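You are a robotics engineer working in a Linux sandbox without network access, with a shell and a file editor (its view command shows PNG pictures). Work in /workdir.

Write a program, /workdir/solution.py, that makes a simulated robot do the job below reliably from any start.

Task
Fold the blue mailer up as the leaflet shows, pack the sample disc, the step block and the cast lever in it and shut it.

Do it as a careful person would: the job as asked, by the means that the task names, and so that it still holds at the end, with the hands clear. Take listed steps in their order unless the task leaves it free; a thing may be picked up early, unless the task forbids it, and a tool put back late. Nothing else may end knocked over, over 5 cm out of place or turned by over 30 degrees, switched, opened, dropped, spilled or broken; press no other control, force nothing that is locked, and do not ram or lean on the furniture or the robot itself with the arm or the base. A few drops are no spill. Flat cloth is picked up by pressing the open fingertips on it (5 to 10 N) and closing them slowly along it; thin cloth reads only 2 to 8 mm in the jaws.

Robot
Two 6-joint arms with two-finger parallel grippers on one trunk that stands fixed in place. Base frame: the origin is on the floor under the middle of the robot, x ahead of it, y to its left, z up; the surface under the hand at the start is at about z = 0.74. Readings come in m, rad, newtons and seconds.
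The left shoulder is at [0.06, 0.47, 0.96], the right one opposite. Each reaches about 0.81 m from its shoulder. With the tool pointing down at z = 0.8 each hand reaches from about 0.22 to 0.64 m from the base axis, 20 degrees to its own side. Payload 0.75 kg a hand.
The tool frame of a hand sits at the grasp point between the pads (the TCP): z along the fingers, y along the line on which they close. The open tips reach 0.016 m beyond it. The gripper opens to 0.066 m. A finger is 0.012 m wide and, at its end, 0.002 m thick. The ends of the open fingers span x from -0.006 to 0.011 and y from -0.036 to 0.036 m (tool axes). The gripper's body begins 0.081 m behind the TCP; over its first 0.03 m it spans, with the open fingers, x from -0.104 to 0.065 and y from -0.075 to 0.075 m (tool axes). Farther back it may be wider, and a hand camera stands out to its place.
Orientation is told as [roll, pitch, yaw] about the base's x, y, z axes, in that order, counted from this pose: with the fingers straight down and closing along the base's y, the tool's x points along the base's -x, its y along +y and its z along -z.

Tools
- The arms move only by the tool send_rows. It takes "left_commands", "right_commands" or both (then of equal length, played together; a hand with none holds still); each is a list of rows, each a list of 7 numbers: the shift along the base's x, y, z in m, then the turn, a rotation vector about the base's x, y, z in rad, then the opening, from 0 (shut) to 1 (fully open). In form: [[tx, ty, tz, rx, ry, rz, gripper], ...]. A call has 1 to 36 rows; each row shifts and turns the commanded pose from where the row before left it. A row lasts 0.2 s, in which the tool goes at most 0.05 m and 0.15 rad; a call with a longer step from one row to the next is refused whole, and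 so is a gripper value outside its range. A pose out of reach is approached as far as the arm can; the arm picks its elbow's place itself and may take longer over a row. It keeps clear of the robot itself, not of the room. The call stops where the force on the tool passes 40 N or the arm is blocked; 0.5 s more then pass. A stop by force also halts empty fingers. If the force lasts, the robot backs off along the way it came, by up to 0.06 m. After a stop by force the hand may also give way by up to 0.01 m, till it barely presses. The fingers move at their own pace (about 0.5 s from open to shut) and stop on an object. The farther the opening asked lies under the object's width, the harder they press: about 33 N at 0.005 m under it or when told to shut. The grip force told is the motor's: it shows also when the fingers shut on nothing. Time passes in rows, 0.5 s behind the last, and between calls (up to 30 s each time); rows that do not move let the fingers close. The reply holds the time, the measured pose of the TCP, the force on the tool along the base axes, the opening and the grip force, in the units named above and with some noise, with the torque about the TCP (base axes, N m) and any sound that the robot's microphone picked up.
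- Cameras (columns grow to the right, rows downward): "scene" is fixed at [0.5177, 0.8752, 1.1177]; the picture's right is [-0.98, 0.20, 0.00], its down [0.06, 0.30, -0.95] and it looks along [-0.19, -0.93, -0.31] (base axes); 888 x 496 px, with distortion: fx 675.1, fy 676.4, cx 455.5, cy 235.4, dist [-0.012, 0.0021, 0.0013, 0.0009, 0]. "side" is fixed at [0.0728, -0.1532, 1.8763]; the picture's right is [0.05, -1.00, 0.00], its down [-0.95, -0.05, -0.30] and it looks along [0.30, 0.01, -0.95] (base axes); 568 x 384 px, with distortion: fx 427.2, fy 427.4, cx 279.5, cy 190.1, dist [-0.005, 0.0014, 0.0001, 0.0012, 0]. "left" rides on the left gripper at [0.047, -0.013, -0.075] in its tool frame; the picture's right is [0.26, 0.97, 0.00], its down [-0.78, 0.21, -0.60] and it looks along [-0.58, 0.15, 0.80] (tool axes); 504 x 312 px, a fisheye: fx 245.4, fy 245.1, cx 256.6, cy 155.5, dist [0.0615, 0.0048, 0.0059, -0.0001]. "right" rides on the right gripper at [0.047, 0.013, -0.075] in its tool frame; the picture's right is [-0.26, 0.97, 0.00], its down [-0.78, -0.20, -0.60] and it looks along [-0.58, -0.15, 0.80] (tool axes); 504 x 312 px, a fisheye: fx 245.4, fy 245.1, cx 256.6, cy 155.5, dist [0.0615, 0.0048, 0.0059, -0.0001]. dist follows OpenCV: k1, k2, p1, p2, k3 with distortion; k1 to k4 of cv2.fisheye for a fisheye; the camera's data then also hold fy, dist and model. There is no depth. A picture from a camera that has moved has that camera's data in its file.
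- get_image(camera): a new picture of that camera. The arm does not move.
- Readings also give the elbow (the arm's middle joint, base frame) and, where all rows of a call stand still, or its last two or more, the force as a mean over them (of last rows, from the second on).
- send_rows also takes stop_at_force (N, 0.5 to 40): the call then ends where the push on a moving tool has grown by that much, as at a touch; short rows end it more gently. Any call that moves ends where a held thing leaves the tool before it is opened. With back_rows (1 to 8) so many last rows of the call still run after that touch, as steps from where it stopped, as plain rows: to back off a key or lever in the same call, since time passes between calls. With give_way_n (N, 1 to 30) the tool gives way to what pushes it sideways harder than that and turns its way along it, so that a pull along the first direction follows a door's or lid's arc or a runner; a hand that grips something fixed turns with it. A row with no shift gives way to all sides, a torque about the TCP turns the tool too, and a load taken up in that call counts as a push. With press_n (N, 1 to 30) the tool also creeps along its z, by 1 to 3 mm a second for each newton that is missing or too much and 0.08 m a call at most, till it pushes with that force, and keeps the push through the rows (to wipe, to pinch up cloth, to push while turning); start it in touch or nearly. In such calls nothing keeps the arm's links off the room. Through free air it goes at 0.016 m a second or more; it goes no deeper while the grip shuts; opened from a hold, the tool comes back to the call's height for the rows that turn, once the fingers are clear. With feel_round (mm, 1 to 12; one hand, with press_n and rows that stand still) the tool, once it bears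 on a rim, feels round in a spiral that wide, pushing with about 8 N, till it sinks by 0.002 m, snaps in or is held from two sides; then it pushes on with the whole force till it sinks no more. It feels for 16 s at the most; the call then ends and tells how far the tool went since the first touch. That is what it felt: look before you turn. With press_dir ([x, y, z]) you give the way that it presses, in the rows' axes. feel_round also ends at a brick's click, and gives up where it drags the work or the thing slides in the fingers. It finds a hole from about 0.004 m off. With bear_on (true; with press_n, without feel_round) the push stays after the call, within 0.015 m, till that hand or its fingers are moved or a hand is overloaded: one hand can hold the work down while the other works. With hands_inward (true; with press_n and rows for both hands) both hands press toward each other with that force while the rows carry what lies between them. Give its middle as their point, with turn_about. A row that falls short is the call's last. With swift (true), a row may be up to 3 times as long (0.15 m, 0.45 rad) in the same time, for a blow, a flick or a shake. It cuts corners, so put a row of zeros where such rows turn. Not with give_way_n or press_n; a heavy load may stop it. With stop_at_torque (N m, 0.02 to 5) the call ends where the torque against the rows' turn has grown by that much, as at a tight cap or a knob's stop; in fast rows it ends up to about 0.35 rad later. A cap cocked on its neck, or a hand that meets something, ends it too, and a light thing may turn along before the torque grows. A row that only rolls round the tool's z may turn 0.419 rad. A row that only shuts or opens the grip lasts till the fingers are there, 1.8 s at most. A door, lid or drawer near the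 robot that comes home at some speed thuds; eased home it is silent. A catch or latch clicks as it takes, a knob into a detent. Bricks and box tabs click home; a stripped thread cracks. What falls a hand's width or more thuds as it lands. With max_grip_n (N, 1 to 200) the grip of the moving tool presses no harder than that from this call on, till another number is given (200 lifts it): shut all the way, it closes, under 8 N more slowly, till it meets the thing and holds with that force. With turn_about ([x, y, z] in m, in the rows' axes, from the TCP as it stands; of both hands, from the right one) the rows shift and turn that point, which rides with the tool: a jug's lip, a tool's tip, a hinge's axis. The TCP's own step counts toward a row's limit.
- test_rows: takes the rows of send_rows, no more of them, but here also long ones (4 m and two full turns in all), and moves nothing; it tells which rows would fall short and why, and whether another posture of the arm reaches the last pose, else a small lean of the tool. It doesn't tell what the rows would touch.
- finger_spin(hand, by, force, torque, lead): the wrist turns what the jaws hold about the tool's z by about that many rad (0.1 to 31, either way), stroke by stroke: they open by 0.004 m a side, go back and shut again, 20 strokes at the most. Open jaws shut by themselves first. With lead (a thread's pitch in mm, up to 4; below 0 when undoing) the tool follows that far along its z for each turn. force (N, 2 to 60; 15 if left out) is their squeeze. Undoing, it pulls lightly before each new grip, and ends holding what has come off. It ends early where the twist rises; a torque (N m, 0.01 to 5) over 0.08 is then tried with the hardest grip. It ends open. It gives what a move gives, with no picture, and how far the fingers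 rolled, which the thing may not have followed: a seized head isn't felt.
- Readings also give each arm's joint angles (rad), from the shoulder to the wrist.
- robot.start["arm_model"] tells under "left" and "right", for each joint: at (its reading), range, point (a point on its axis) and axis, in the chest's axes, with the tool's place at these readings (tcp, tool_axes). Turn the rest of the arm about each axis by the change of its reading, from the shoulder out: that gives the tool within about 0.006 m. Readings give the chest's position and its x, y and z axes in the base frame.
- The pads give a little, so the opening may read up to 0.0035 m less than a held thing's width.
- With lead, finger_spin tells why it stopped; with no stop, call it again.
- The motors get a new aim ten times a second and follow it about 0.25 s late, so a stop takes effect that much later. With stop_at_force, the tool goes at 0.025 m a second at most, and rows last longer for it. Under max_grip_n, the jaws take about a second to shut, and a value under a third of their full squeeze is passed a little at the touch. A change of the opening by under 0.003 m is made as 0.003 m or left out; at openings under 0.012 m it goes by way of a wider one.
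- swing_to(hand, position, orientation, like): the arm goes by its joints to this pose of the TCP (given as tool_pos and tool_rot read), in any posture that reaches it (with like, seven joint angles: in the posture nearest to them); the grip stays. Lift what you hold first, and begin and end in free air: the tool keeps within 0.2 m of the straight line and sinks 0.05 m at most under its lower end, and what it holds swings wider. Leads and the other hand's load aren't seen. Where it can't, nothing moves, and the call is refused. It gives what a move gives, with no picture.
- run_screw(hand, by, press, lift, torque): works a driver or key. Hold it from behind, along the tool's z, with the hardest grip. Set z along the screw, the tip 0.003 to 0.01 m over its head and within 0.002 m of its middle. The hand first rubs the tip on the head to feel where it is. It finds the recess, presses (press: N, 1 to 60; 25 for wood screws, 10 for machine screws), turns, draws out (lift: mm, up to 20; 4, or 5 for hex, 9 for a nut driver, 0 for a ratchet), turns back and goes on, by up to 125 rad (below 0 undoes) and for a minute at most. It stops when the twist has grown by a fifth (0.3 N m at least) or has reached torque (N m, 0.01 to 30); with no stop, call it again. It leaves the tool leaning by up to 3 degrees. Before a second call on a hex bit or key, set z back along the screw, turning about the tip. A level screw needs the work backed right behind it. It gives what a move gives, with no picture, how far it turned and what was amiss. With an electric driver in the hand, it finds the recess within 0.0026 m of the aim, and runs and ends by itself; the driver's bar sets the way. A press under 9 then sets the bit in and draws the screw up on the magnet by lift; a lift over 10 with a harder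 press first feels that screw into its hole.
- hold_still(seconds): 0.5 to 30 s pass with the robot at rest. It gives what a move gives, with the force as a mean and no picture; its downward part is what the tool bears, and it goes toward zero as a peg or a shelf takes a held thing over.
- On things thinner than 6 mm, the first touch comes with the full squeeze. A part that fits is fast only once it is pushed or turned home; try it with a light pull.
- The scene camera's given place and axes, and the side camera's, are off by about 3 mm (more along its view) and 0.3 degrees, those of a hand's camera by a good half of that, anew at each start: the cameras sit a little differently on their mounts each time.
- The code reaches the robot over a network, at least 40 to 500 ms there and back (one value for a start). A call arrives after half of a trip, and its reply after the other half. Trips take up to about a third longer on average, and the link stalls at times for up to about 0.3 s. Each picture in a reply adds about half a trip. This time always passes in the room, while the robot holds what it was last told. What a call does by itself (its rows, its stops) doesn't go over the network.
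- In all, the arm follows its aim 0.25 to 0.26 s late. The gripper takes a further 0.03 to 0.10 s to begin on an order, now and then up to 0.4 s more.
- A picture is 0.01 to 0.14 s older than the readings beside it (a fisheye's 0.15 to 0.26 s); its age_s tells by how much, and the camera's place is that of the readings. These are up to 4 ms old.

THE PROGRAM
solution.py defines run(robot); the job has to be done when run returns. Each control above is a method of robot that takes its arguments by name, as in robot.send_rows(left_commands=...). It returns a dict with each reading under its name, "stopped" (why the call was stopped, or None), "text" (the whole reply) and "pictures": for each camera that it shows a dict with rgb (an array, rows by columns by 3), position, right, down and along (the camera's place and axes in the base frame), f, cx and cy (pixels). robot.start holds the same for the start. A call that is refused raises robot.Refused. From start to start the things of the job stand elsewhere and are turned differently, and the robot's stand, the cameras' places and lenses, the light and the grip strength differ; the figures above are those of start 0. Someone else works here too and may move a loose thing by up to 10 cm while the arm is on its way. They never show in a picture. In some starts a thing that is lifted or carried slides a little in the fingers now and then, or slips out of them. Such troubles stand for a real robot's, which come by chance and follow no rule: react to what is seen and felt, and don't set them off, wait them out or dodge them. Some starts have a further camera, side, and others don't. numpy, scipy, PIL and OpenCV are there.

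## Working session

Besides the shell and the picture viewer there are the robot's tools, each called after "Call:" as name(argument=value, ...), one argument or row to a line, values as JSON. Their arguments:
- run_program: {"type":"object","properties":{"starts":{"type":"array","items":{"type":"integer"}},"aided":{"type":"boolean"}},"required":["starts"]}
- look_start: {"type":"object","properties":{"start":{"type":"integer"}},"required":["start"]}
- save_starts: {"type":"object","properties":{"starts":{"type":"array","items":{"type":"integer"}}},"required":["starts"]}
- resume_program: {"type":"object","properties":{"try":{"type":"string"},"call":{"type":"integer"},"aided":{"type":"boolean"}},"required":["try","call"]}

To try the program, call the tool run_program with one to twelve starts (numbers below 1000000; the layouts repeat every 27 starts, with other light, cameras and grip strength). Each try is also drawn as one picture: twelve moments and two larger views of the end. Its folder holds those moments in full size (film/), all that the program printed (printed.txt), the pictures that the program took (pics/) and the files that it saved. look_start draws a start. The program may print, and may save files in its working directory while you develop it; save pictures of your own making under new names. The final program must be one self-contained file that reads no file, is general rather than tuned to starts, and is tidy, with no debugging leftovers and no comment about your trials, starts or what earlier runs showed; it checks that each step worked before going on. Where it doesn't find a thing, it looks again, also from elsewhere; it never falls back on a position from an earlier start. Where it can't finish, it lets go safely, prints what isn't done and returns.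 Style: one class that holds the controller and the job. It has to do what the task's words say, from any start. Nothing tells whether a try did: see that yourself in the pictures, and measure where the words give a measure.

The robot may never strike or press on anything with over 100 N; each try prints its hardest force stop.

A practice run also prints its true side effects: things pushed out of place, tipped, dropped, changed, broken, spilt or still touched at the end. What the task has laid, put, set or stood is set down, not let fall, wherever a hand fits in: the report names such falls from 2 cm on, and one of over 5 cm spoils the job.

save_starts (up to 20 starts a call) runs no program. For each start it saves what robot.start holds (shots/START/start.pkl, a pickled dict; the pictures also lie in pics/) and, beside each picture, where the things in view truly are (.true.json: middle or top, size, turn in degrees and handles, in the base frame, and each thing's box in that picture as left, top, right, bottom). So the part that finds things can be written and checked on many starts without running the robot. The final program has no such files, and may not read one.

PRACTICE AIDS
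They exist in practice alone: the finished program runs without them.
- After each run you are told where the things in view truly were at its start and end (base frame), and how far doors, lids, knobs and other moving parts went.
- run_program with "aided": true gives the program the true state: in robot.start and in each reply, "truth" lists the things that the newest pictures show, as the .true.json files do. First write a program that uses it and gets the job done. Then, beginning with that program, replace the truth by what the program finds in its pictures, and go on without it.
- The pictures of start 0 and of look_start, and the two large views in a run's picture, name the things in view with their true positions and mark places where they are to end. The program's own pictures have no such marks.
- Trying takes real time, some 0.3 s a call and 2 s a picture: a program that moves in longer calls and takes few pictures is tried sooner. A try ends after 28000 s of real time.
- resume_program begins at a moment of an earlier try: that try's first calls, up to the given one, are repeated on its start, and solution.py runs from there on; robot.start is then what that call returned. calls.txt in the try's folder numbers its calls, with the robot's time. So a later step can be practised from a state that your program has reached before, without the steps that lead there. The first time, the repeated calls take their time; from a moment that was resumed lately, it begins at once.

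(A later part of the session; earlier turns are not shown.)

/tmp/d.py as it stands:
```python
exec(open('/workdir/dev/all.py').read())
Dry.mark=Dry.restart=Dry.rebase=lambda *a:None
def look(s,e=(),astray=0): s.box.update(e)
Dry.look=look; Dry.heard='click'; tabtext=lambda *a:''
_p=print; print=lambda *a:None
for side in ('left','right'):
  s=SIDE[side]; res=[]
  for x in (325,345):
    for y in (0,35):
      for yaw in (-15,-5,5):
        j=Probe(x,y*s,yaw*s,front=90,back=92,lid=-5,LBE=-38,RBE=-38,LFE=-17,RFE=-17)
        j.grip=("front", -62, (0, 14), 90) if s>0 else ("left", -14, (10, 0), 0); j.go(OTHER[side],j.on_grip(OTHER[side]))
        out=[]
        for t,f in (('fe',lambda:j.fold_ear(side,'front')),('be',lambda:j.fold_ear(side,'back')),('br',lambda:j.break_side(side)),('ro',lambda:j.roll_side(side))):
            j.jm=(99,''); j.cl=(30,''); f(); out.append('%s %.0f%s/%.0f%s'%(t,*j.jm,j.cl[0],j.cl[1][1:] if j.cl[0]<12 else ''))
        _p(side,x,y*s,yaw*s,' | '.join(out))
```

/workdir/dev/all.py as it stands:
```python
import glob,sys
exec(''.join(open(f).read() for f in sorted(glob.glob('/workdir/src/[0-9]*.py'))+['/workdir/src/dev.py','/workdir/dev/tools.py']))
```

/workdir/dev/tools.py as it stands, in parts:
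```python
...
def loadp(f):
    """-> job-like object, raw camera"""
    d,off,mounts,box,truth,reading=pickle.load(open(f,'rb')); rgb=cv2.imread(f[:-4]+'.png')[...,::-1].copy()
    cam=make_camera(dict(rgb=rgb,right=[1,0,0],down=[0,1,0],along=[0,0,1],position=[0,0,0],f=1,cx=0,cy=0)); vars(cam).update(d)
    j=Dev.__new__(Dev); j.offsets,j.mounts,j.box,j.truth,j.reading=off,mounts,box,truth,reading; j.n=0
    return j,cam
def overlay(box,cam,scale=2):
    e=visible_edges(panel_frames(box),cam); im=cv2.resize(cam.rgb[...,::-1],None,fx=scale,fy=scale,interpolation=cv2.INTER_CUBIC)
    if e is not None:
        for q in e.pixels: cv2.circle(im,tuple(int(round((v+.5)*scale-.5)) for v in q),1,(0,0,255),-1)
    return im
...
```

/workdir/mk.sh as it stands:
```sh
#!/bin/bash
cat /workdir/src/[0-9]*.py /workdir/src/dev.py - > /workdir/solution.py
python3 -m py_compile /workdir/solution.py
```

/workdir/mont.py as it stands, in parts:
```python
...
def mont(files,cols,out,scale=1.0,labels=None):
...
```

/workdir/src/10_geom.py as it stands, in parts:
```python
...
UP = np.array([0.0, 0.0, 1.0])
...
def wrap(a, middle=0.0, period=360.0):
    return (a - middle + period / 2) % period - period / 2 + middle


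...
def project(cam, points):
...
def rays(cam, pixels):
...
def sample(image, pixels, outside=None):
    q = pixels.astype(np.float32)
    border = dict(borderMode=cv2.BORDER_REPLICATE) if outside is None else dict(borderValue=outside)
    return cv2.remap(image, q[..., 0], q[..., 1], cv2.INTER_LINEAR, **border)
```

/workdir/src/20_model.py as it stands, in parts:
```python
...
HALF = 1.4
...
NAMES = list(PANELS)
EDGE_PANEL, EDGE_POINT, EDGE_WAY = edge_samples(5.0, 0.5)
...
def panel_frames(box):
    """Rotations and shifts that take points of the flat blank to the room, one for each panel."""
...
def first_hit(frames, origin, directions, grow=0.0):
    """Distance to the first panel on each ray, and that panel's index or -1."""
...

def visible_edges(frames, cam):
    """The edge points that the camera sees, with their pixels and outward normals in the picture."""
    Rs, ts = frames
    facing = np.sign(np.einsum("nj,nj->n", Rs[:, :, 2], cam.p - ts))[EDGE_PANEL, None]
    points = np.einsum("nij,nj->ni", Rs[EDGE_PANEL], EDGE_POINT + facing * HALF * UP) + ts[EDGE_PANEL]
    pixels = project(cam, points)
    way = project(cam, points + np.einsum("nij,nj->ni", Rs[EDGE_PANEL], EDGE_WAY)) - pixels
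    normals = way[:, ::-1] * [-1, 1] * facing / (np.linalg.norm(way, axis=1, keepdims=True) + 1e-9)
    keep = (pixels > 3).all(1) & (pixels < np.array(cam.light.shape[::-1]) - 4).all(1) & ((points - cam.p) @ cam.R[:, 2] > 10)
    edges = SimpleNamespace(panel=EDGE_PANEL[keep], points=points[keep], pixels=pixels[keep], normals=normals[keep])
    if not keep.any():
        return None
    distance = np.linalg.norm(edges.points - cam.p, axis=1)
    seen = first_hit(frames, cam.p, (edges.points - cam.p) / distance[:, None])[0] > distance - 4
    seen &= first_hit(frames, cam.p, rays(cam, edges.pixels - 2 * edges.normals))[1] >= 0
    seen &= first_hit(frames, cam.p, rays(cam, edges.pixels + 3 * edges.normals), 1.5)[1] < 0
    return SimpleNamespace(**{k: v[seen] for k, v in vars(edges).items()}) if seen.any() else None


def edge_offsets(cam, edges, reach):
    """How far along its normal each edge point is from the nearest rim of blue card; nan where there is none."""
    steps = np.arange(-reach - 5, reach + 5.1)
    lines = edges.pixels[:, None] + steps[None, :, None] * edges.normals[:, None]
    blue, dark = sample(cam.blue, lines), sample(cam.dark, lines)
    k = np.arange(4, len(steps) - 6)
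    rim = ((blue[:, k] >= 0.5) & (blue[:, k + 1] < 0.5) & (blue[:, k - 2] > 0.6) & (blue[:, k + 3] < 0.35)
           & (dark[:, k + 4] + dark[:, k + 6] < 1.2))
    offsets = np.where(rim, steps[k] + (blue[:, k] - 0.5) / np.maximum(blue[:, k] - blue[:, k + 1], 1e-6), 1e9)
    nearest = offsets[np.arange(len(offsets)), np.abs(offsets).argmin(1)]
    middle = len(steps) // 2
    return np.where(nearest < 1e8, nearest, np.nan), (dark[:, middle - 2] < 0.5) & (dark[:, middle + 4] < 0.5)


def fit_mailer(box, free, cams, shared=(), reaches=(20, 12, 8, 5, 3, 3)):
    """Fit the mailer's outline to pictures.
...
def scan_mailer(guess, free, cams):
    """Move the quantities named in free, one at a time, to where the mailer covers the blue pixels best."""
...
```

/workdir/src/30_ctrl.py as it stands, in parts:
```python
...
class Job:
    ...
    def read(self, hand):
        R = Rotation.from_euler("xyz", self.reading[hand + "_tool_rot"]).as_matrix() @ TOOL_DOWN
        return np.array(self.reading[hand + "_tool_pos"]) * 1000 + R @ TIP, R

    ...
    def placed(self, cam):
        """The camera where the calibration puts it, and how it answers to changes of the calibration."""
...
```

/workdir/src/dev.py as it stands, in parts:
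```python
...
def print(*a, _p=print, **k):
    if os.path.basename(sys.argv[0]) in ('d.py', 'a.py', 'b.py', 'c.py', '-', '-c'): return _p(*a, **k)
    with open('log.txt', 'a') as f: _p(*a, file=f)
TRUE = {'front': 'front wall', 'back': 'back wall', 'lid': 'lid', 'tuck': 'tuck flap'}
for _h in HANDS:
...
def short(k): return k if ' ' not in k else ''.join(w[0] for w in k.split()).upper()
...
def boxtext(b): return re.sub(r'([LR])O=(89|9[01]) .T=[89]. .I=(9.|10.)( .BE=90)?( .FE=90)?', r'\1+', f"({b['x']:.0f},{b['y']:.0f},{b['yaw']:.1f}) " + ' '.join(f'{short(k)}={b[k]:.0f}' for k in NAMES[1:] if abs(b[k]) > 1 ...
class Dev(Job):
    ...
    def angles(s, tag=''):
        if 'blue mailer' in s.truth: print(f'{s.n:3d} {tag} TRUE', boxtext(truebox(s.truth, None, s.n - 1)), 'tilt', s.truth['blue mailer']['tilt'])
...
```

```bash
cd /workdir; cat > dev/lk.py <<'EOF'
exec(open('/workdir/dev/all.py').read())
def looks(run):
    for f in sorted(glob.glob(f'/workdir/runs/{run}/look*.pkl')):
        n=int(f[-7:-4]); prior,expected,astray,true,goals,caller=pickle.load(open(f,'rb'))[:6]
        cams=[]
        for k in range(4):
            g=glob.glob(f'/workdir/runs/{run}/p{n+k:03d}_*.pkl')
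            if g and not g[0].endswith('side.pkl') and len(cams)<3:
                j,cam=loadp(g[0]); cams.append(cam)
        yield n,j,cams,prior,expected,astray,true,caller
def diff(a,b,lim=2.5): return f"d({a['x']-b['x']:.1f},{a['y']-b['y']:.1f},{wrap(a['yaw']-b['yaw']):.1f}) "+' '.join(f'{short(k)}{a[k]-b[k]:+.0f}' for k in NAMES[1:] if abs(a[k]-b[k])>lim)
EOF
cat > /tmp/a.py <<'EOF'
exec(open('/workdir/dev/lk.py').read())
for run in ('072_start0','077_start0','072_start5'):
  for n,j,cams,prior,expected,astray,true,caller in looks(run):
    print(run[-1],n,caller,expected.keys() and list(map(short,expected)),astray,'|',boxtext(true),'| prior',diff(prior,true))
EOF
python3 /tmp/a.py | cut -c1-260
```

```text
0 115 drag dict_keys([]) 15 | (330,83,26.0)  | prior d(0.0,-3.0,6.6) 
0 132 drag dict_keys([]) 15 | (357,104,41.0)  | prior d(-27.0,-24.0,20.0) 
0 151 drag dict_keys([]) 15 | (348,94,48.0)  | prior d(-18.0,-14.0,13.0) 
0 170 drag dict_keys([]) 15 | (337,85,55.0)  | prior d(-7.0,-5.0,6.0) 
0 188 drag dict_keys([]) 15 | (390,66,73.0)  | prior d(-10.0,-21.0,12.0) 
0 207 drag dict_keys([]) 15 | (383,57,78.0)  | prior d(-3.0,-12.0,7.0) 
0 225 drag dict_keys([]) 15 | (379,49,81.0)  | prior d(1.0,-4.0,4.0) 
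0 237 raise_front_wall dict_keys([]) 6 | (380,48,81.0)  | prior d(-1.0,1.0,0.0) 
0 251 raise_front_wall ['front'] 6 | (384,55,81.0) front=16 | prior d(-4.0,-7.0,0.0) 
0 267 raise_front_wall ['front', 'LFE', 'RFE'] 6 | (387,59,82.0) front=93 LFE=-15 RFE=-15 | prior d(-3.0,-4.0,-1.0) 
0 297 raise_back_wall ['front', 'back'] 6 | (389,59,81.0) front=92 back=5 lid=3 LFE=-33 RFE=-33 RW=3 | prior d(-2.0,0.0,1.0) front-7 back-3 lid-3 LFE+18 RFE+18
0 315 raise_back_wall ['front', 'back', 'LFE', 'RFE'] 6 | (389,59,81.0) front=80 back=34 LFE=-32 RFE=-34 | prior d(0.0,0.0,0.0) lid+3 RFE+4
0 321 raise_back_wall ['back'] 6 | (390,59,81.0) front=80 back=92 LFE=-32 RFE=-34 | prior d(-1.0,0.0,0.0) 
0 339 raise_back_wall ['front', 'back', 'lid', 'LBE', 'RBE', 'LFE', 'RFE'] 12 | (389,37,80.0) front=75 back=97 lid=-5 LBE=-38 LFE=-17 RBE=-38 RFE=-17 | prior d(1.0,22.0,1.0) back-7 lid-17 LBE+13 RBE+13
0 354 fold_sides ['front'] 10 | (358,-5,-15.0) front=89 back=93 lid=-5 LBE=-38 LFE=-20 RBE=-38 RFE=-18 | prior d(2.0,5.0,0.0) front-4 back+4 LFE+3
0 364 fold_side dict_keys([]) 6 | (354,-5,-15.0) front=90 back=92 lid=-5 LBE=-38 LFE=-20 RBE=-38 RFE=-18 | prior d(4.0,0.0,0.0) 
0 376 fold_ear ['LFE'] 6 | (354,-5,-15.0) front=90 back=92 lid=-5 LBE=-38 LFE=102 RBE=-38 RFE=-18 | prior d(0.0,0.0,0.0) LFE-7
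0 392 fold_ear ['LBE'] 6 | (347,-2,-14.0) front=90 back=97 lid=-6 LBE=95 LFE=102 RBE=-38 RFE=-19 | prior d(7.0,-3.0,-1.0) back-5
0 405 break_side dict_keys([]) 6 | (341,-4,-14.0) front=90 back=93 lid=-6 LO=2 LT=4 LI=3 LBE=2 LFE=102 RBE=-38 RFE=-19 | prior d(6.0,2.0,0.0) back+4 LT-4 LI-3 LBE+93
0 412 break_side ['LO'] 6 | (342,-3,-14.0) front=90 back=88 lid=-6 LO=40 LT=22 LBE=2 LFE=102 LW=15 RBE=-38 RFE=-19 | prior d(-1.0,-1.0,0.0) back+5 LT-18 LI+4 LW-14
0 382 run dict_keys([]) 6 | (338,14,-15.0) front=90 back=91 lid=-5 LBE=-38 LFE=102 RBE=-38 RFE=-18 | prior d(4.0,1.0,0.0) 
0 398 fold_ear ['LBE'] 6 | (338,15,-15.0) front=90 back=82 lid=-5 LBE=89 LFE=102 RBE=-38 RFE=-19 | prior d(0.0,-1.0,0.0) back+10 LBE+6
0 409 break_side dict_keys([]) 6 | (333,13,-15.0) front=90 back=83 lid=-5 LO=4 LT=2 LI=2 LBE=89 LFE=102 RBE=-37 RFE=-19 | prior d(5.0,2.0,0.0) LO-4
0 416 break_side ['LO'] 6 | (333,14,-15.0) front=90 back=83 lid=-5 LO=39 LBE=89 LFE=102 RBE=-37 RFE=-19 | prior d(0.0,-1.0,0.0) 
0 450 roll_side dict_keys([]) 6 | (334,15,-15.0) front=90 back=88 lid=-5 LO=90 LT=79 LI=100 LBE=90 LFE=90 RBE=-37 RFE=-19 | prior d(-1.0,-1.0,0.0) back-5 LT+3
0 462 fold_side dict_keys([]) 6 | (341,-19,14.0) front=90 back=88 lid=-5 L+ RBE=-37 RFE=-19 | prior d(1.0,-1.0,1.0) 
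0 475 fold_ear ['RFE'] 6 | (341,-19,14.0) front=90 back=88 lid=-5 L+ RBE=-37 RFE=98 | prior d(0.0,0.0,0.0) RFE-3
0 491 fold_ear ['RBE'] 6 | (342,-20,15.0) front=90 back=88 lid=-5 L+ RBE=90 RFE=98 | prior d(-1.0,1.0,-1.0) RBE+5
0 504 break_side dict_keys([]) 6 | (340,-17,15.0) front=90 back=88 lid=-5 L+ RO=5 RT=2 RI=2 RBE=90 RFE=98 | prior d(2.0,-3.0,0.0) RO-4
0 511 break_side ['RO'] 6 | (340,-18,15.0) front=90 back=88 lid=-5 L+ RO=40 RBE=90 RFE=98 | prior d(0.0,1.0,0.0) 
0 544 roll_side dict_keys([]) 6 | (342,-19,15.0) front=90 back=88 lid=-5 L+ R+ | prior d(-2.0,1.0,0.0) 
0 557 run dict_keys([]) 6 | (333,-48,12.0) front=90 back=88 lid=-7 L+ R+ | prior d(-3.0,-2.0,0.0) 
0 591 pack dict_keys([]) 6 | (333,-48,12.0) front=90 back=88 lid=-7 L+ R+ | prior d(0.0,0.0,0.0) 
0 622 pack dict_keys([]) 6 | (333,-48,12.0) front=90 back=88 lid=-7 L+ R+ | prior d(0.0,0.0,0.0) 
0 662 pack dict_keys([]) 6 | (333,-48,12.0) front=90 back=88 lid=-7 L+ R+ | prior d(0.0,0.0,0.0) 
0 672 fold_wing ['lid'] 6 | (332,-47,12.0) front=90 back=90 lid=-3 L+ R+ | prior d(1.0,-1.0,0.0) lid-5
0 689 fold_wing ['RW', 'lid'] 12 | (331,-44,11.0) front=90 back=90 lid=-5 L+ R+ RW=96 | prior d(1.0,-3.0,1.0) lid-11
0 700 fold_wing ['lid'] 6 | (330,-44,11.0) front=90 back=90 lid=-2 L+ R+ RW=96 | prior d(1.0,0.0,0.0) lid-6
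0 716 fold_wing ['LW', 'lid'] 12 | (331,-50,11.0) front=90 back=90 lid=-4 L+ LW=95 R+ RW=96 | prior d(-1.0,6.0,0.0) lid-12 LW+3
0 724 fold_tuck dict_keys([]) 6 | (330,-50,11.0) front=90 back=90 lid=-4 L+ LW=95 R+ RW=96 | prior d(1.0,0.0,0.0) 
0 741 fold_tuck ['lid', 'tuck'] 6 | (328,-49,11.0) front=90 back=89 lid=-6 tuck=61 L+ LW=95 R+ RW=96 | prior d(2.0,-1.0,0.0) lid-8
0 779 lower_lid ['lid', 'tuck'] 6 | (327,-50,11.0) front=89 back=91 lid=91 tuck=88 L+ LW=95 R+ RW=96 | prior d(1.0,1.0,0.0) 
5 125 drag dict_keys([]) 15 | (372,101,-8.0)  | prior d(-42.0,-21.0,18.5) 
5 143 drag dict_keys([]) 15 | (410,127,6.0)  | prior d(-80.0,-47.0,48.0) 
5 162 drag dict_keys([]) 15 | (404,123,15.0)  | prior d(-74.0,-43.0,46.0) 
5 181 drag dict_keys([]) 15 | (385,113,27.0)  | prior d(-55.0,-33.0,34.0) 
5 201 drag dict_keys([]) 15 | (369,101,36.0)  | prior d(-39.0,-21.0,25.0) 
5 219 drag dict_keys([]) 15 | (359,98,42.0)  | prior d(-29.0,-18.0,19.0) 
5 237 drag dict_keys([]) 15 | (356,96,45.0)  | prior d(-26.0,-16.0,16.0) 
5 255 drag dict_keys([]) 15 | (337,87,55.0)  | prior d(-7.0,-7.0,6.0) 
5 273 drag dict_keys([]) 15 | (364,57,72.0)  | prior d(16.0,-12.0,13.0) 
```

```bash
cd /workdir; cat > /tmp/a.py <<'EOF'
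exec(open('/workdir/dev/lk.py').read())
ims=[]
for run,ns in (('072_start0',(267,339)),('077_start0',(398,450,689,779))):
  for n,j,cams,prior,expected,astray,true,caller in looks(run):
    if n in ns:
        for c in cams:
            im=overlay(true,j.placed(c),1)
            if c.name=='scene': im=im[90:402,150:654]
            ims.append(im)
mont(ims,3,'/workdir/v/m.png',1)
EOF
python3 /tmp/a.py
```

```text
(no output)
```

View /workdir/v/m.png

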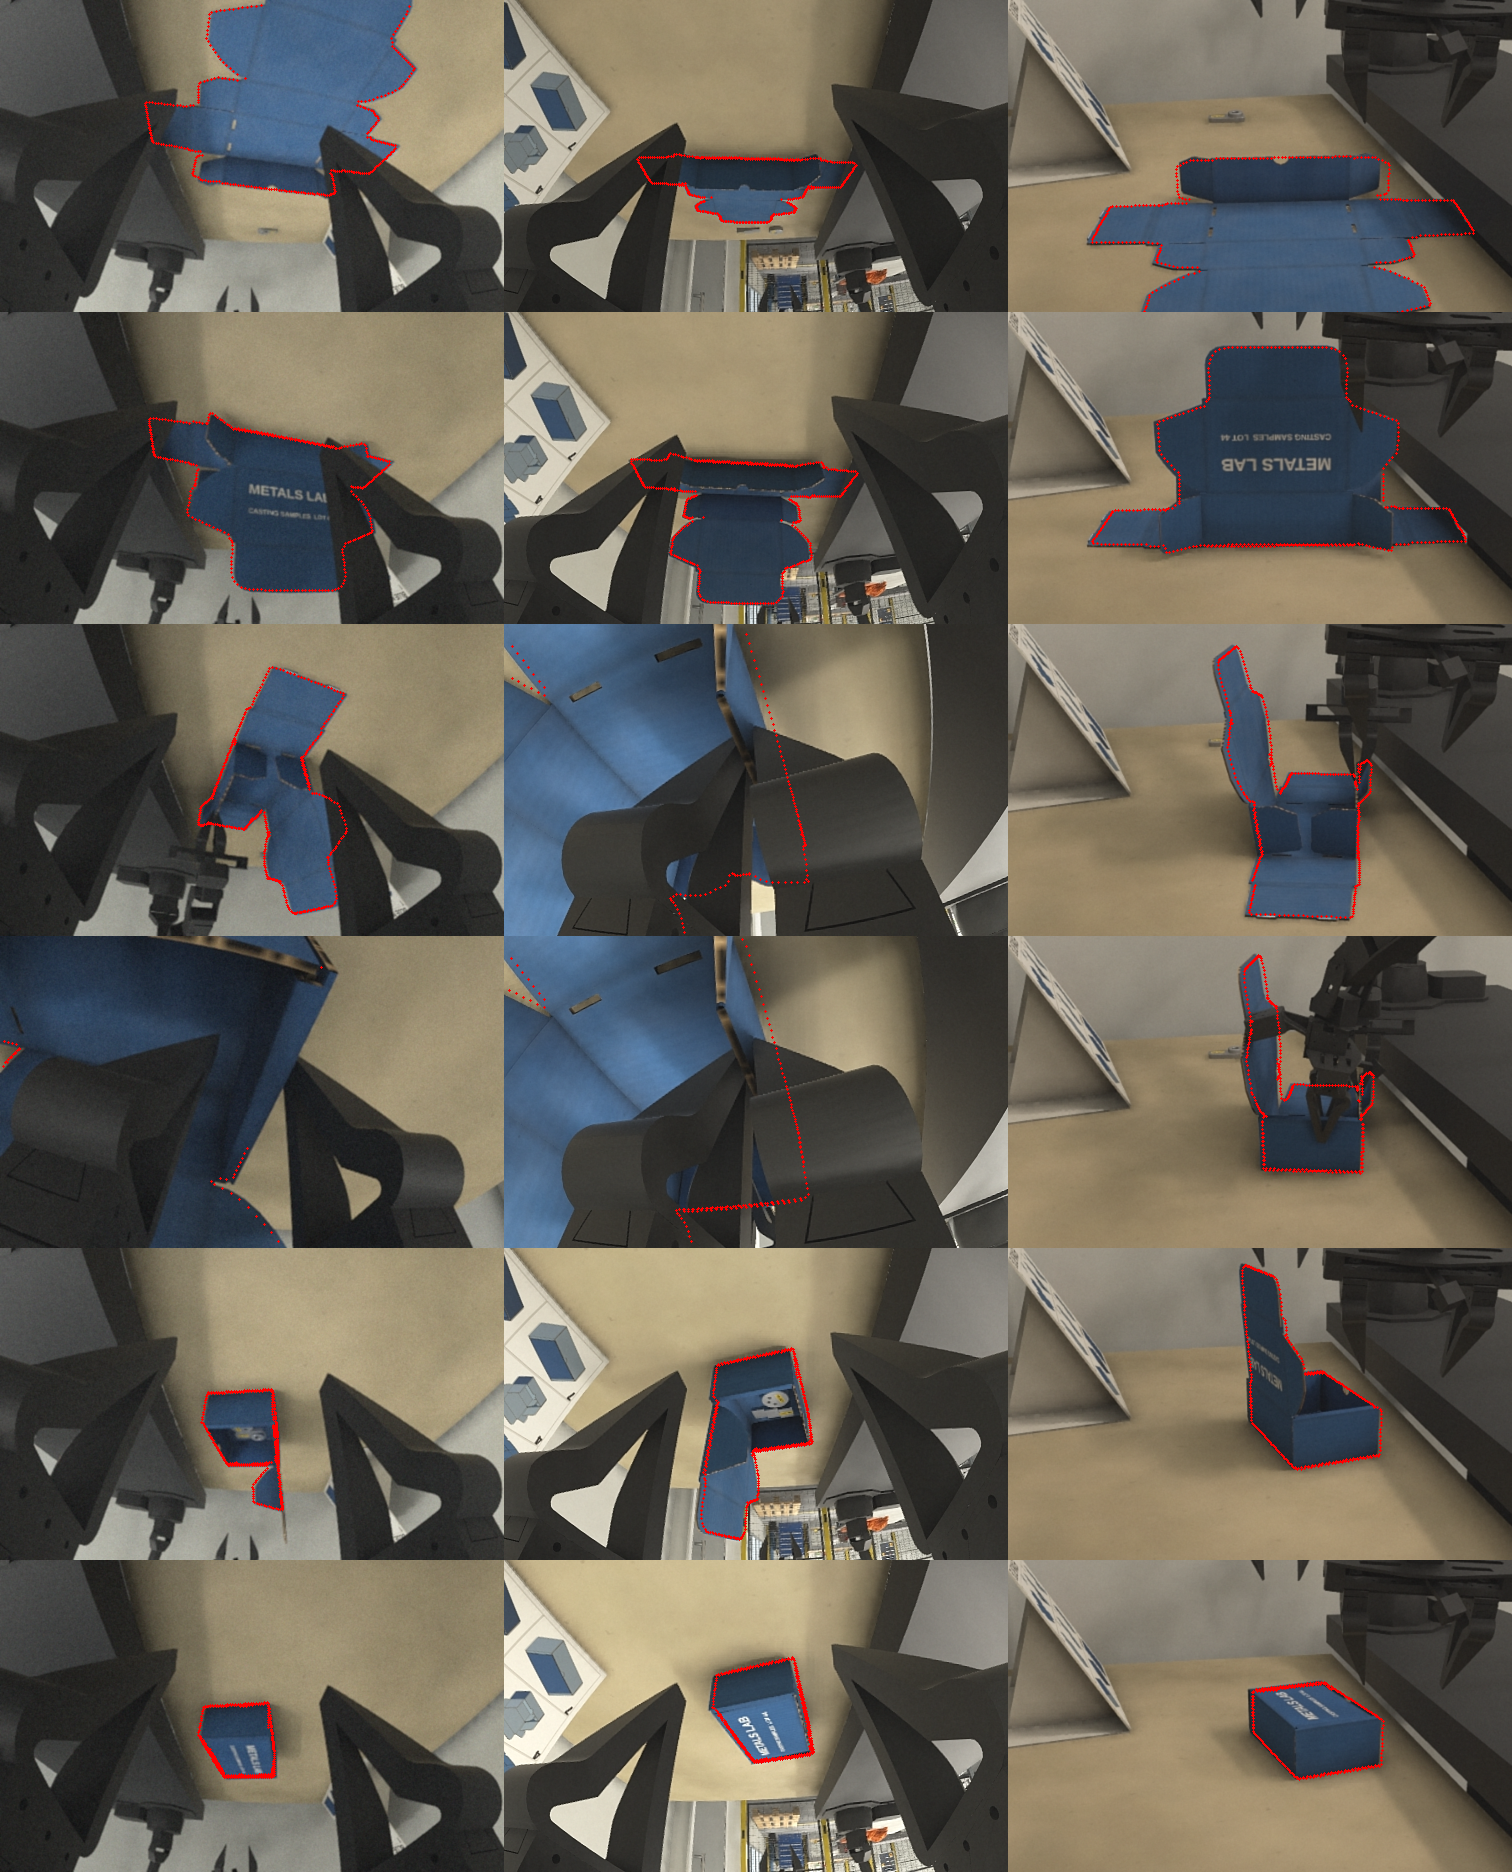

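```bash
cd /workdir; cat > /tmp/a.py <<'EOF'
exec(open('/workdir/dev/lk.py').read())
def locate(guess,expected,astray,cams):
    free={'x':astray,'y':astray,'yaw':astray/2.5,**dict.fromkeys(expected,12.)}
    box=scan_mailer(guess,free,cams)
    free={**{k:(1.5 if abs(guess[k])<1.5 else 4.) for k in NAMES[1:]},**free}
    return fit_mailer(box,free,cams,reaches=(12,8,5,3,3))
for run in ('072_start0','077_start0','072_start5'):
  for n,j,cams,prior,expected,astray,true,caller in looks(run):
    if caller=='drag' and n not in (115,225,143): continue
    cams=[j.placed(c) for c in cams]
    far=[c for c in cams if c.name=='scene' or np.linalg.norm(c.p-[true['x'],true['y'],770])>220]
    t=time.time(); f=locate(prior,expected,astray,far); t=time.time()-t
    print(run[-1],n,caller[:9],''.join(c.name[0] for c in far),f'{f.good} {f.share:.2f} {t:.1f}s',diff(f.box,true))
    if len(far)<3:
        f=locate(prior,expected,astray,cams); print('        all',f'{f.good} {f.share:.2f}',diff(f.box,true))
EOF
python3 /tmp/a.py | cut -c1-200
```

```text
0 115 drag lrs 862 0.95 0.3s d(3.9,0.5,0.5) 
0 225 drag lrs 738 0.96 0.4s d(4.4,0.4,0.3) 
0 237 raise_fro rs 473 0.95 0.3s d(4.1,1.6,0.4) 
        all 498 0.92 d(4.1,1.8,0.4) 
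0 251 raise_fro s 260 0.95 0.2s d(3.8,-1.2,-0.1) 
        all 378 0.92 d(3.8,0.2,-0.2) 
0 267 raise_fro lrs 804 0.93 0.5s d(3.8,0.0,0.3) front+3 LFE-22 RFE-22
0 297 raise_bac ls 234 0.85 0.3s d(5.0,1.4,0.3) lid-3 LFE+18 RFE+18
        all 204 0.62 d(4.9,2.2,0.2) front+35 lid-3 LFE+18 RFE+18
0 315 raise_bac ls 152 0.86 0.3s d(2.7,0.1,0.5) front+3 back-6 lid+3 LFE-5
        all 69 0.42 d(-8.2,1.5,-0.2) front+43 lid+3 LFE+73 RFE-64 RW+3
0 321 raise_bac s 252 0.94 0.1s d(3.2,-2.0,0.5) 
        all 296 0.86 d(3.2,-0.2,0.4) 
0 339 raise_bac lrs 615 0.87 0.6s d(4.0,-1.4,0.5) front+8 lid-3 LBE-4 LFE-4 RBE-5 RFE-7
0 354 fold_side ls 618 0.93 0.2s d(4.2,-3.0,0.6) LFE+3
        all 695 0.92 d(4.9,-2.0,0.6) 
0 364 fold_side ls 564 0.91 0.2s d(4.9,-2.8,0.3) 
        all 593 0.86 d(5.1,-1.9,0.3) 
0 376 fold_ear ls 603 0.94 0.2s d(5.2,-2.4,0.4) front-3 LFE-6
        all 639 0.89 d(5.2,-2.1,0.3) front-3
0 392 fold_ear ls 547 0.81 0.2s d(3.9,-3.4,0.6) RBE+3
        all 577 0.76 d(4.4,-3.3,0.6) RBE+3
0 405 break_sid ls 238 0.64 0.2s d(6.1,-2.9,0.5) front-3 LBE+93
        all 256 0.58 d(4.7,-6.2,0.4) front-3 LT-3 LI-3 LBE+93
0 412 break_sid ls 266 0.60 0.3s d(9.8,19.8,0.1) LO-24 LT-18 LI+5 LBE+3 LW-14
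        all 385 0.73 d(4.8,0.0,0.2) LO-36 LT-14 LI+8 LW-14
0 382 run ls 611 0.95 0.3s d(3.8,-2.5,0.2) 
        all 642 0.89 d(4.1,-2.0,0.2) 
0 398 fold_ear ls 601 0.95 0.3s d(4.4,-2.8,0.2) LBE+9
        all 627 0.90 d(4.6,-2.1,0.2) LBE+7
0 409 break_sid ls 300 0.81 0.2s d(3.3,-5.9,0.2) front-3
        all 348 0.80 d(4.7,-0.6,0.3) RBE-3
0 416 break_sid ls 282 0.79 0.3s d(3.4,0.8,0.5) 
        all 312 0.76 d(4.9,1.5,0.4) 
0 450 roll_side s 250 0.92 0.2s d(2.5,-4.8,0.3) LT+3
        all 289 0.75 d(3.8,-1.0,0.4) LT+3
0 462 fold_side rs 466 0.83 0.2s d(4.6,-0.4,0.1) 
        all 495 0.85 d(5.2,0.5,0.1) RFE-3
0 475 fold_ear rs 460 0.87 0.3s d(4.8,-0.2,0.2) front-3
        all 473 0.87 d(5.7,0.2,0.2) RFE-3
0 491 fold_ear rs 481 0.89 0.2s d(4.6,0.2,-0.7) RBE+6
        all 499 0.89 d(4.9,0.5,-0.7) RBE+6
0 504 break_sid rs 266 0.75 0.2s d(2.9,-2.3,-0.3) front+4 RO-3
        all 280 0.74 d(3.9,-2.1,-0.4) front+3 RO-3
0 511 break_sid rs 329 0.84 0.2s d(4.0,-2.0,-0.4) front+3 RT-3 RI-3
        all 343 0.88 d(4.4,-1.2,-0.4) RT-3 RI-3
0 544 roll_side s 227 0.93 0.2s d(1.4,-5.2,0.1) LO+3
        all 229 0.89 d(1.4,-2.6,0.2) 
0 557 run lrs 695 0.70 0.4s d(2.7,-2.6,-0.7) front+4
0 591 pack lrs 700 0.79 0.4s d(2.5,-2.2,-0.8) front+4
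0 622 pack lrs 706 0.79 0.4s d(2.3,-2.6,-0.8) front+4
0 662 pack lrs 711 0.81 0.4s d(2.2,-2.4,-0.8) front+4
0 672 fold_wing lrs 517 0.76 0.4s d(3.5,-1.2,-0.5) front+3
0 689 fold_wing lrs 739 0.75 0.4s d(2.7,-3.4,-0.6) front+4 RW-5
0 700 fold_wing lrs 521 0.67 0.4s d(2.4,-5.6,-0.5) front+4
0 716 fold_wing lrs 731 0.79 0.4s d(2.7,-2.5,-1.0) front+4
0 724 fold_tuck rs 390 0.83 0.3s d(5.7,0.8,-0.4) RO+3
        all 400 0.78 d(5.2,0.5,-0.3) RO+3
0 741 fold_tuck rs 177 0.88 0.3s d(4.0,-4.8,-0.5) front+3
        all 179 0.84 d(4.6,-3.6,-0.2) front+3 LW-3
0 779 lower_lid lrs 800 0.82 0.4s d(2.0,-4.3,0.3) front+4 back-3 LO+3
5 143 drag lrs 801 0.94 0.3s d(-1.6,2.2,0.2) 
```

```bash
cd /workdir; cat > /tmp/a.py <<'EOF'
exec(open('/workdir/dev/lk.py').read())
ims=[]
for run,ns in (('072_start0',(364,376,392)),('077_start0',(398,475,491))):
  for n,j,cams,prior,expected,astray,true,caller in looks(run):
    if n in ns:
        for c in cams:
            c=j.placed(c)
            if c.name!='scene' and np.linalg.norm(c.p-[true['x'],true['y'],770])<220: continue
            q=project(c,np.array([true['x'],true['y'],780.])).astype(int); w=100 if c.name!='scene' else 130
            im=cv2.copyMakeBorder(c.rgb[...,::-1],w,w,w,w,0)[q[1]:q[1]+2*w,q[0]:q[0]+2*w]
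            ims.append(np.clip(cv2.resize(im,(380,380),interpolation=cv2.INTER_CUBIC)*1.4,0,255).astype(np.uint8))
mont(ims,4,'/workdir/v/m.png',1)
EOF
python3 /tmp/a.py
```

```text
(no output)
```

View /workdir/v/m.png

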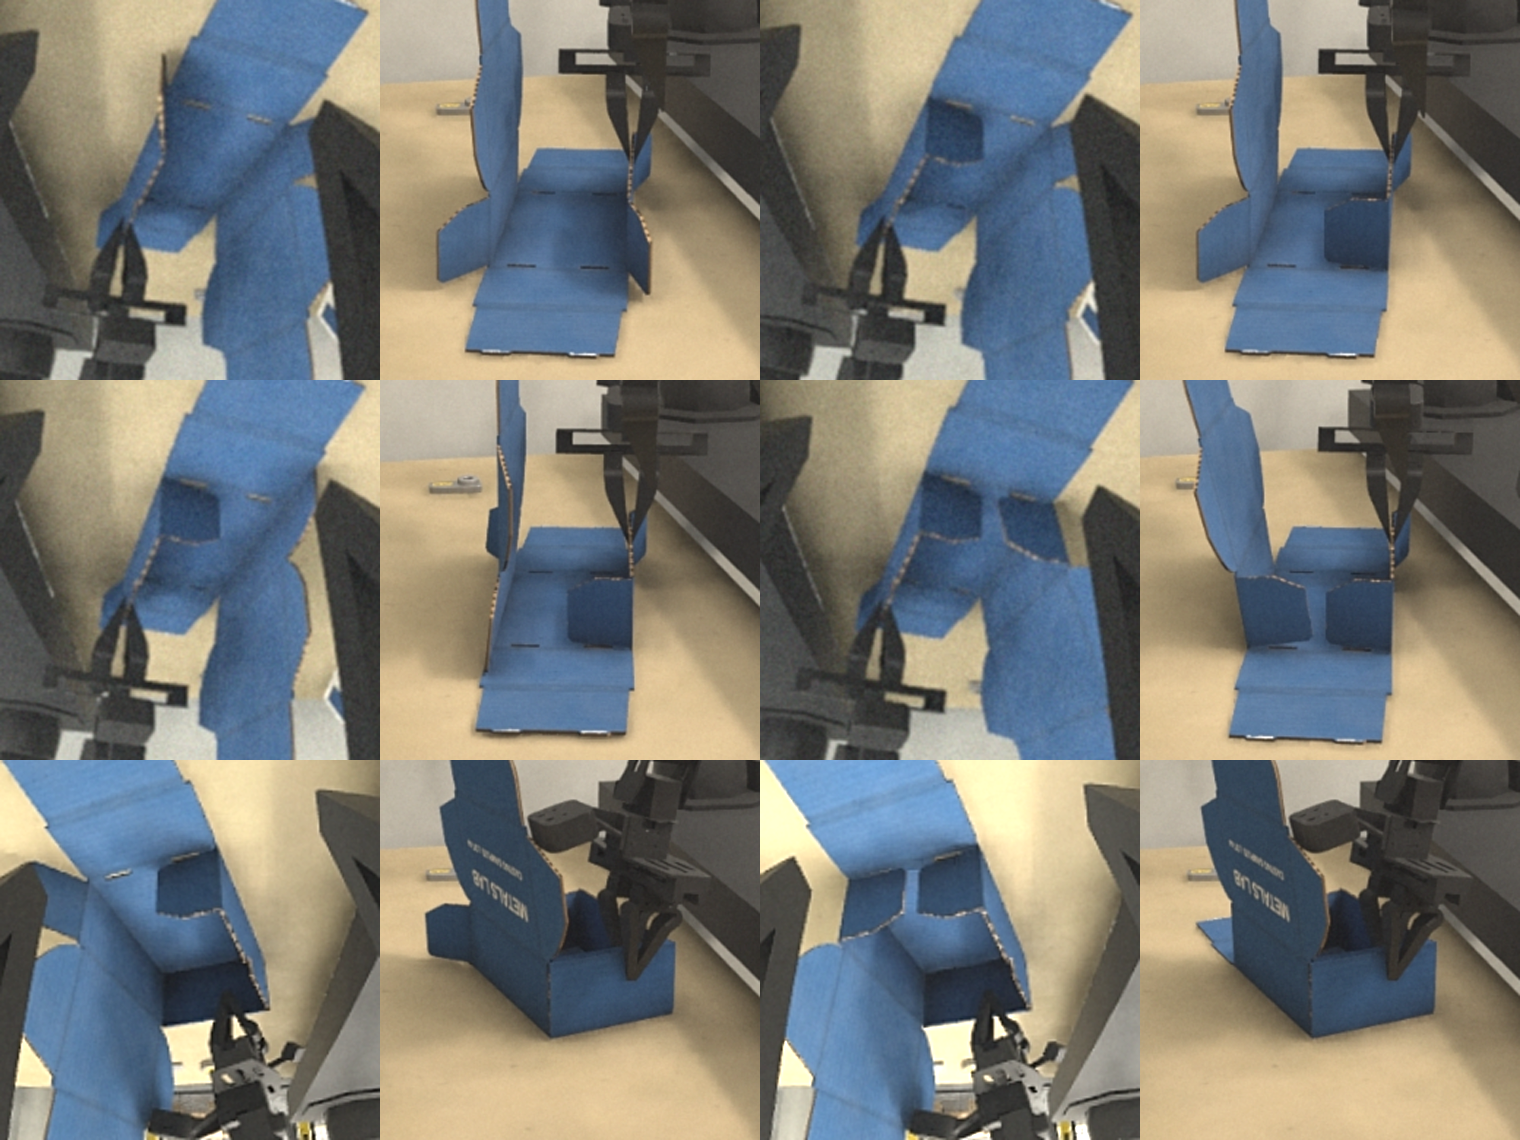

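```bash
cd /workdir; python3 - <<'EOF'
import re
p='src/20_model.py'; s=open(p).read()
old=s[s.index('def visible_edges'):s.index('def edge_offsets')]
new='''def visible_edges(frames, cam, only=None):
    """The points of the mailer's outline, or of one panel's edges, that the camera sees, with pixels and normals."""
    Rs, ts = frames
    facing = np.sign(np.einsum("nj,nj->n", Rs[:, :, 2], cam.p - ts))[EDGE_PANEL, None]
    points = np.einsum("nij,nj->ni", Rs[EDGE_PANEL], EDGE_POINT + facing * HALF * UP) + ts[EDGE_PANEL]
    pixels = project(cam, points)
    way = project(cam, points + np.einsum("nij,nj->ni", Rs[EDGE_PANEL], EDGE_WAY)) - pixels
    normals = way[:, ::-1] * [-1, 1] * facing / (np.linalg.norm(way, axis=1, keepdims=True) + 1e-9)
    keep = (pixels > 3).all(1) & (pixels < np.array(cam.light.shape[::-1]) - 4).all(1) & ((points - cam.p) @ cam.R[:, 2] > 10)
    if only:
        keep &= EDGE_PANEL == NAMES.index(only)
    edges = SimpleNamespace(panel=EDGE_PANEL[keep], points=points[keep], pixels=pixels[keep], normals=normals[keep])
    if not keep.any():
        return None
    distance = np.linalg.norm(edges.points - cam.p, axis=1)
    seen = first_hit(frames, cam.p, (edges.points - cam.p) / distance[:, None])[0] > distance - 4
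    if not only:
        seen &= first_hit(frames, cam.p, rays(cam, edges.pixels - 2 * edges.normals))[1] >= 0
        seen &= first_hit(frames, cam.p, rays(cam, edges.pixels + 3 * edges.normals), 1.5)[1] < 0
    return SimpleNamespace(**{k: v[seen] for k, v in vars(edges).items()}) if seen.any() else None


def crease_angle(box, name, cams, angles):
    """The angle at which a panel's edges meet the most contrast; this also finds blue card in front of blue card."""
    def score(angle):
        total = 0.0
        for cam in cams:
            edges = visible_edges(panel_frames({**box, name: angle}), cam, name)
            if edges is not None:
                lines = edges.pixels[:, None] + np.arange(-2.0, 2.1)[None, :, None] * edges.normals[:, None]
                contrast = np.ptp(np.log(sample(cam.light, lines) + 5), axis=1) + 0.4 * np.ptp(sample(cam.blue, lines), axis=1)
                total += (np.minimum(contrast, 0.3) - 0.15).sum()
        return total

    if DEBUG: print(' '.join(f'{score(a):.0f}' for a in angles[::2]))  #D
    return float(max(angles, key=score))


'''
s=s.replace(old,new); open(p,'w').write(s)
p='src/dev.py'; s=open(p).read()
if 'DEBUG' not in s: s=s.replace("TRUE = {","DEBUG = False\nTRUE = {",1); open(p,'w').write(s)
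EOF
cat > /tmp/a.py <<'EOF'
exec(open('/workdir/dev/lk.py').read())
DEBUG=True
def locate(guess,expected,astray,cams):
    free={'x':astray,'y':astray,'yaw':astray/2.5,**dict.fromkeys(expected,12.)}
    box=scan_mailer(guess,free,cams)
    free={**{k:(1.5 if abs(guess[k])<1.5 else 4.) for k in NAMES[1:]},**free}
    return fit_mailer(box,free,cams,reaches=(12,8,5,3,3))
for run,ns in (('072_start0',(364,376,392)),('077_start0',(398,462,475,491))):
  for n,j,cams,prior,expected,astray,true,caller in looks(run):
    if n not in ns: continue
    cams=[j.placed(c) for c in cams]
    far=[c for c in cams if c.name=='scene' or np.linalg.norm(c.p-[true['x'],true['y'],770])>220]
    f=locate(prior,expected,astray,far)
    h='left' if n<450 else 'right'
    for e in ('front','back'):
        t=time.time(); a=crease_angle(f.box,f'{h} {e} ear',far,np.arange(-50,141,4.)); print(n,h,e,a,'true',true[f'{h} {e} ear'],'%.1fs'%(time.time()-t))
EOF
python3 /tmp/a.py | cut -c1-200
```

```text
-1 -0 1 8 10 6 5 2 -0 -1 -2 -3 -3 -3 -2 -2 -1 -1 -1 -1 -2 -3 -3 -3
364 left front -22.0 true -19.6 0.4s
-1 4 4 1 -1 -1 1 -0 -3 -4 -6 -6 -7 -7 -6 -6 -5 -5 -5 -5 -6 -6 -7 -7
364 left back -38.0 true -38.3 0.2s
-1 -1 -1 -0 2 5 10 4 0 -0 -0 -0 1 2 3 6 7 9 12 11 6 4 3 2
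376 left front 94.0 true 102.0 0.3s
-1 3 3 0 -1 -1 1 -0 -3 -4 -6 -6 -7 -7 -6 -5 -5 -5 -5 -5 -6 -6 -7 -7
376 left back -38.0 true -38.3 0.4s
-1 -1 -0 0 2 4 10 6 1 0 0 0 2 3 4 6 8 9 12 11 6 4 2 2
392 left front 94.0 true 101.9 0.4s
-4 -3 -2 -1 -1 1 7 7 1 -1 -2 -3 -3 -3 -3 -2 -1 -1 -1 -1 -1 -3 -4 -4
392 left back 2.0 true 95 0.4s
-1 -1 -1 1 3 8 11 5 1 0 -0 0 2 3 4 6 7 9 12 11 6 4 3 2
398 left front 94.0 true 101.9 0.4s
2 2 1 1 1 3 6 8 7 3 4 4 3 3 4 5 8 12 12 8 5 3 1 1
398 left back 86.0 true 89.3 0.4s
0 1 2 5 12 11 9 6 3 2 1 0 1 0 -0 -0 0 1 1 1 1 -0 0 1
462 right front -18.0 true -18.7 0.4s
6 8 9 5 2 1 2 -0 0 -1 -1 -1 -1 -2 -2 -2 -1 -1 -1 -1 -1 -2 -2 -2
462 right back -34.0 true -36.8 0.4s
-1 -1 -1 -1 2 7 6 3 1 0 0 1 2 2 2 3 5 6 8 7 5 5 4 3
475 right front 98.0 true 98.2 0.2s
4 7 7 3 3 3 2 -0 0 -1 -1 -1 -1 -2 -2 -2 -2 -1 -1 -1 -1 -1 -2 -2
475 right back -34.0 true -36.8 0.2s
-1 -1 1 1 3 5 5 3 1 0 1 1 1 2 3 3 4 4 7 7 5 5 3 3
491 right front 98.0 true 98.2 0.3s
-1 -0 -0 1 3 5 5 3 6 2 2 3 1 1 1 2 3 6 6 6 4 3 3 3
491 right back 98.0 true 89.9 0.2s
```

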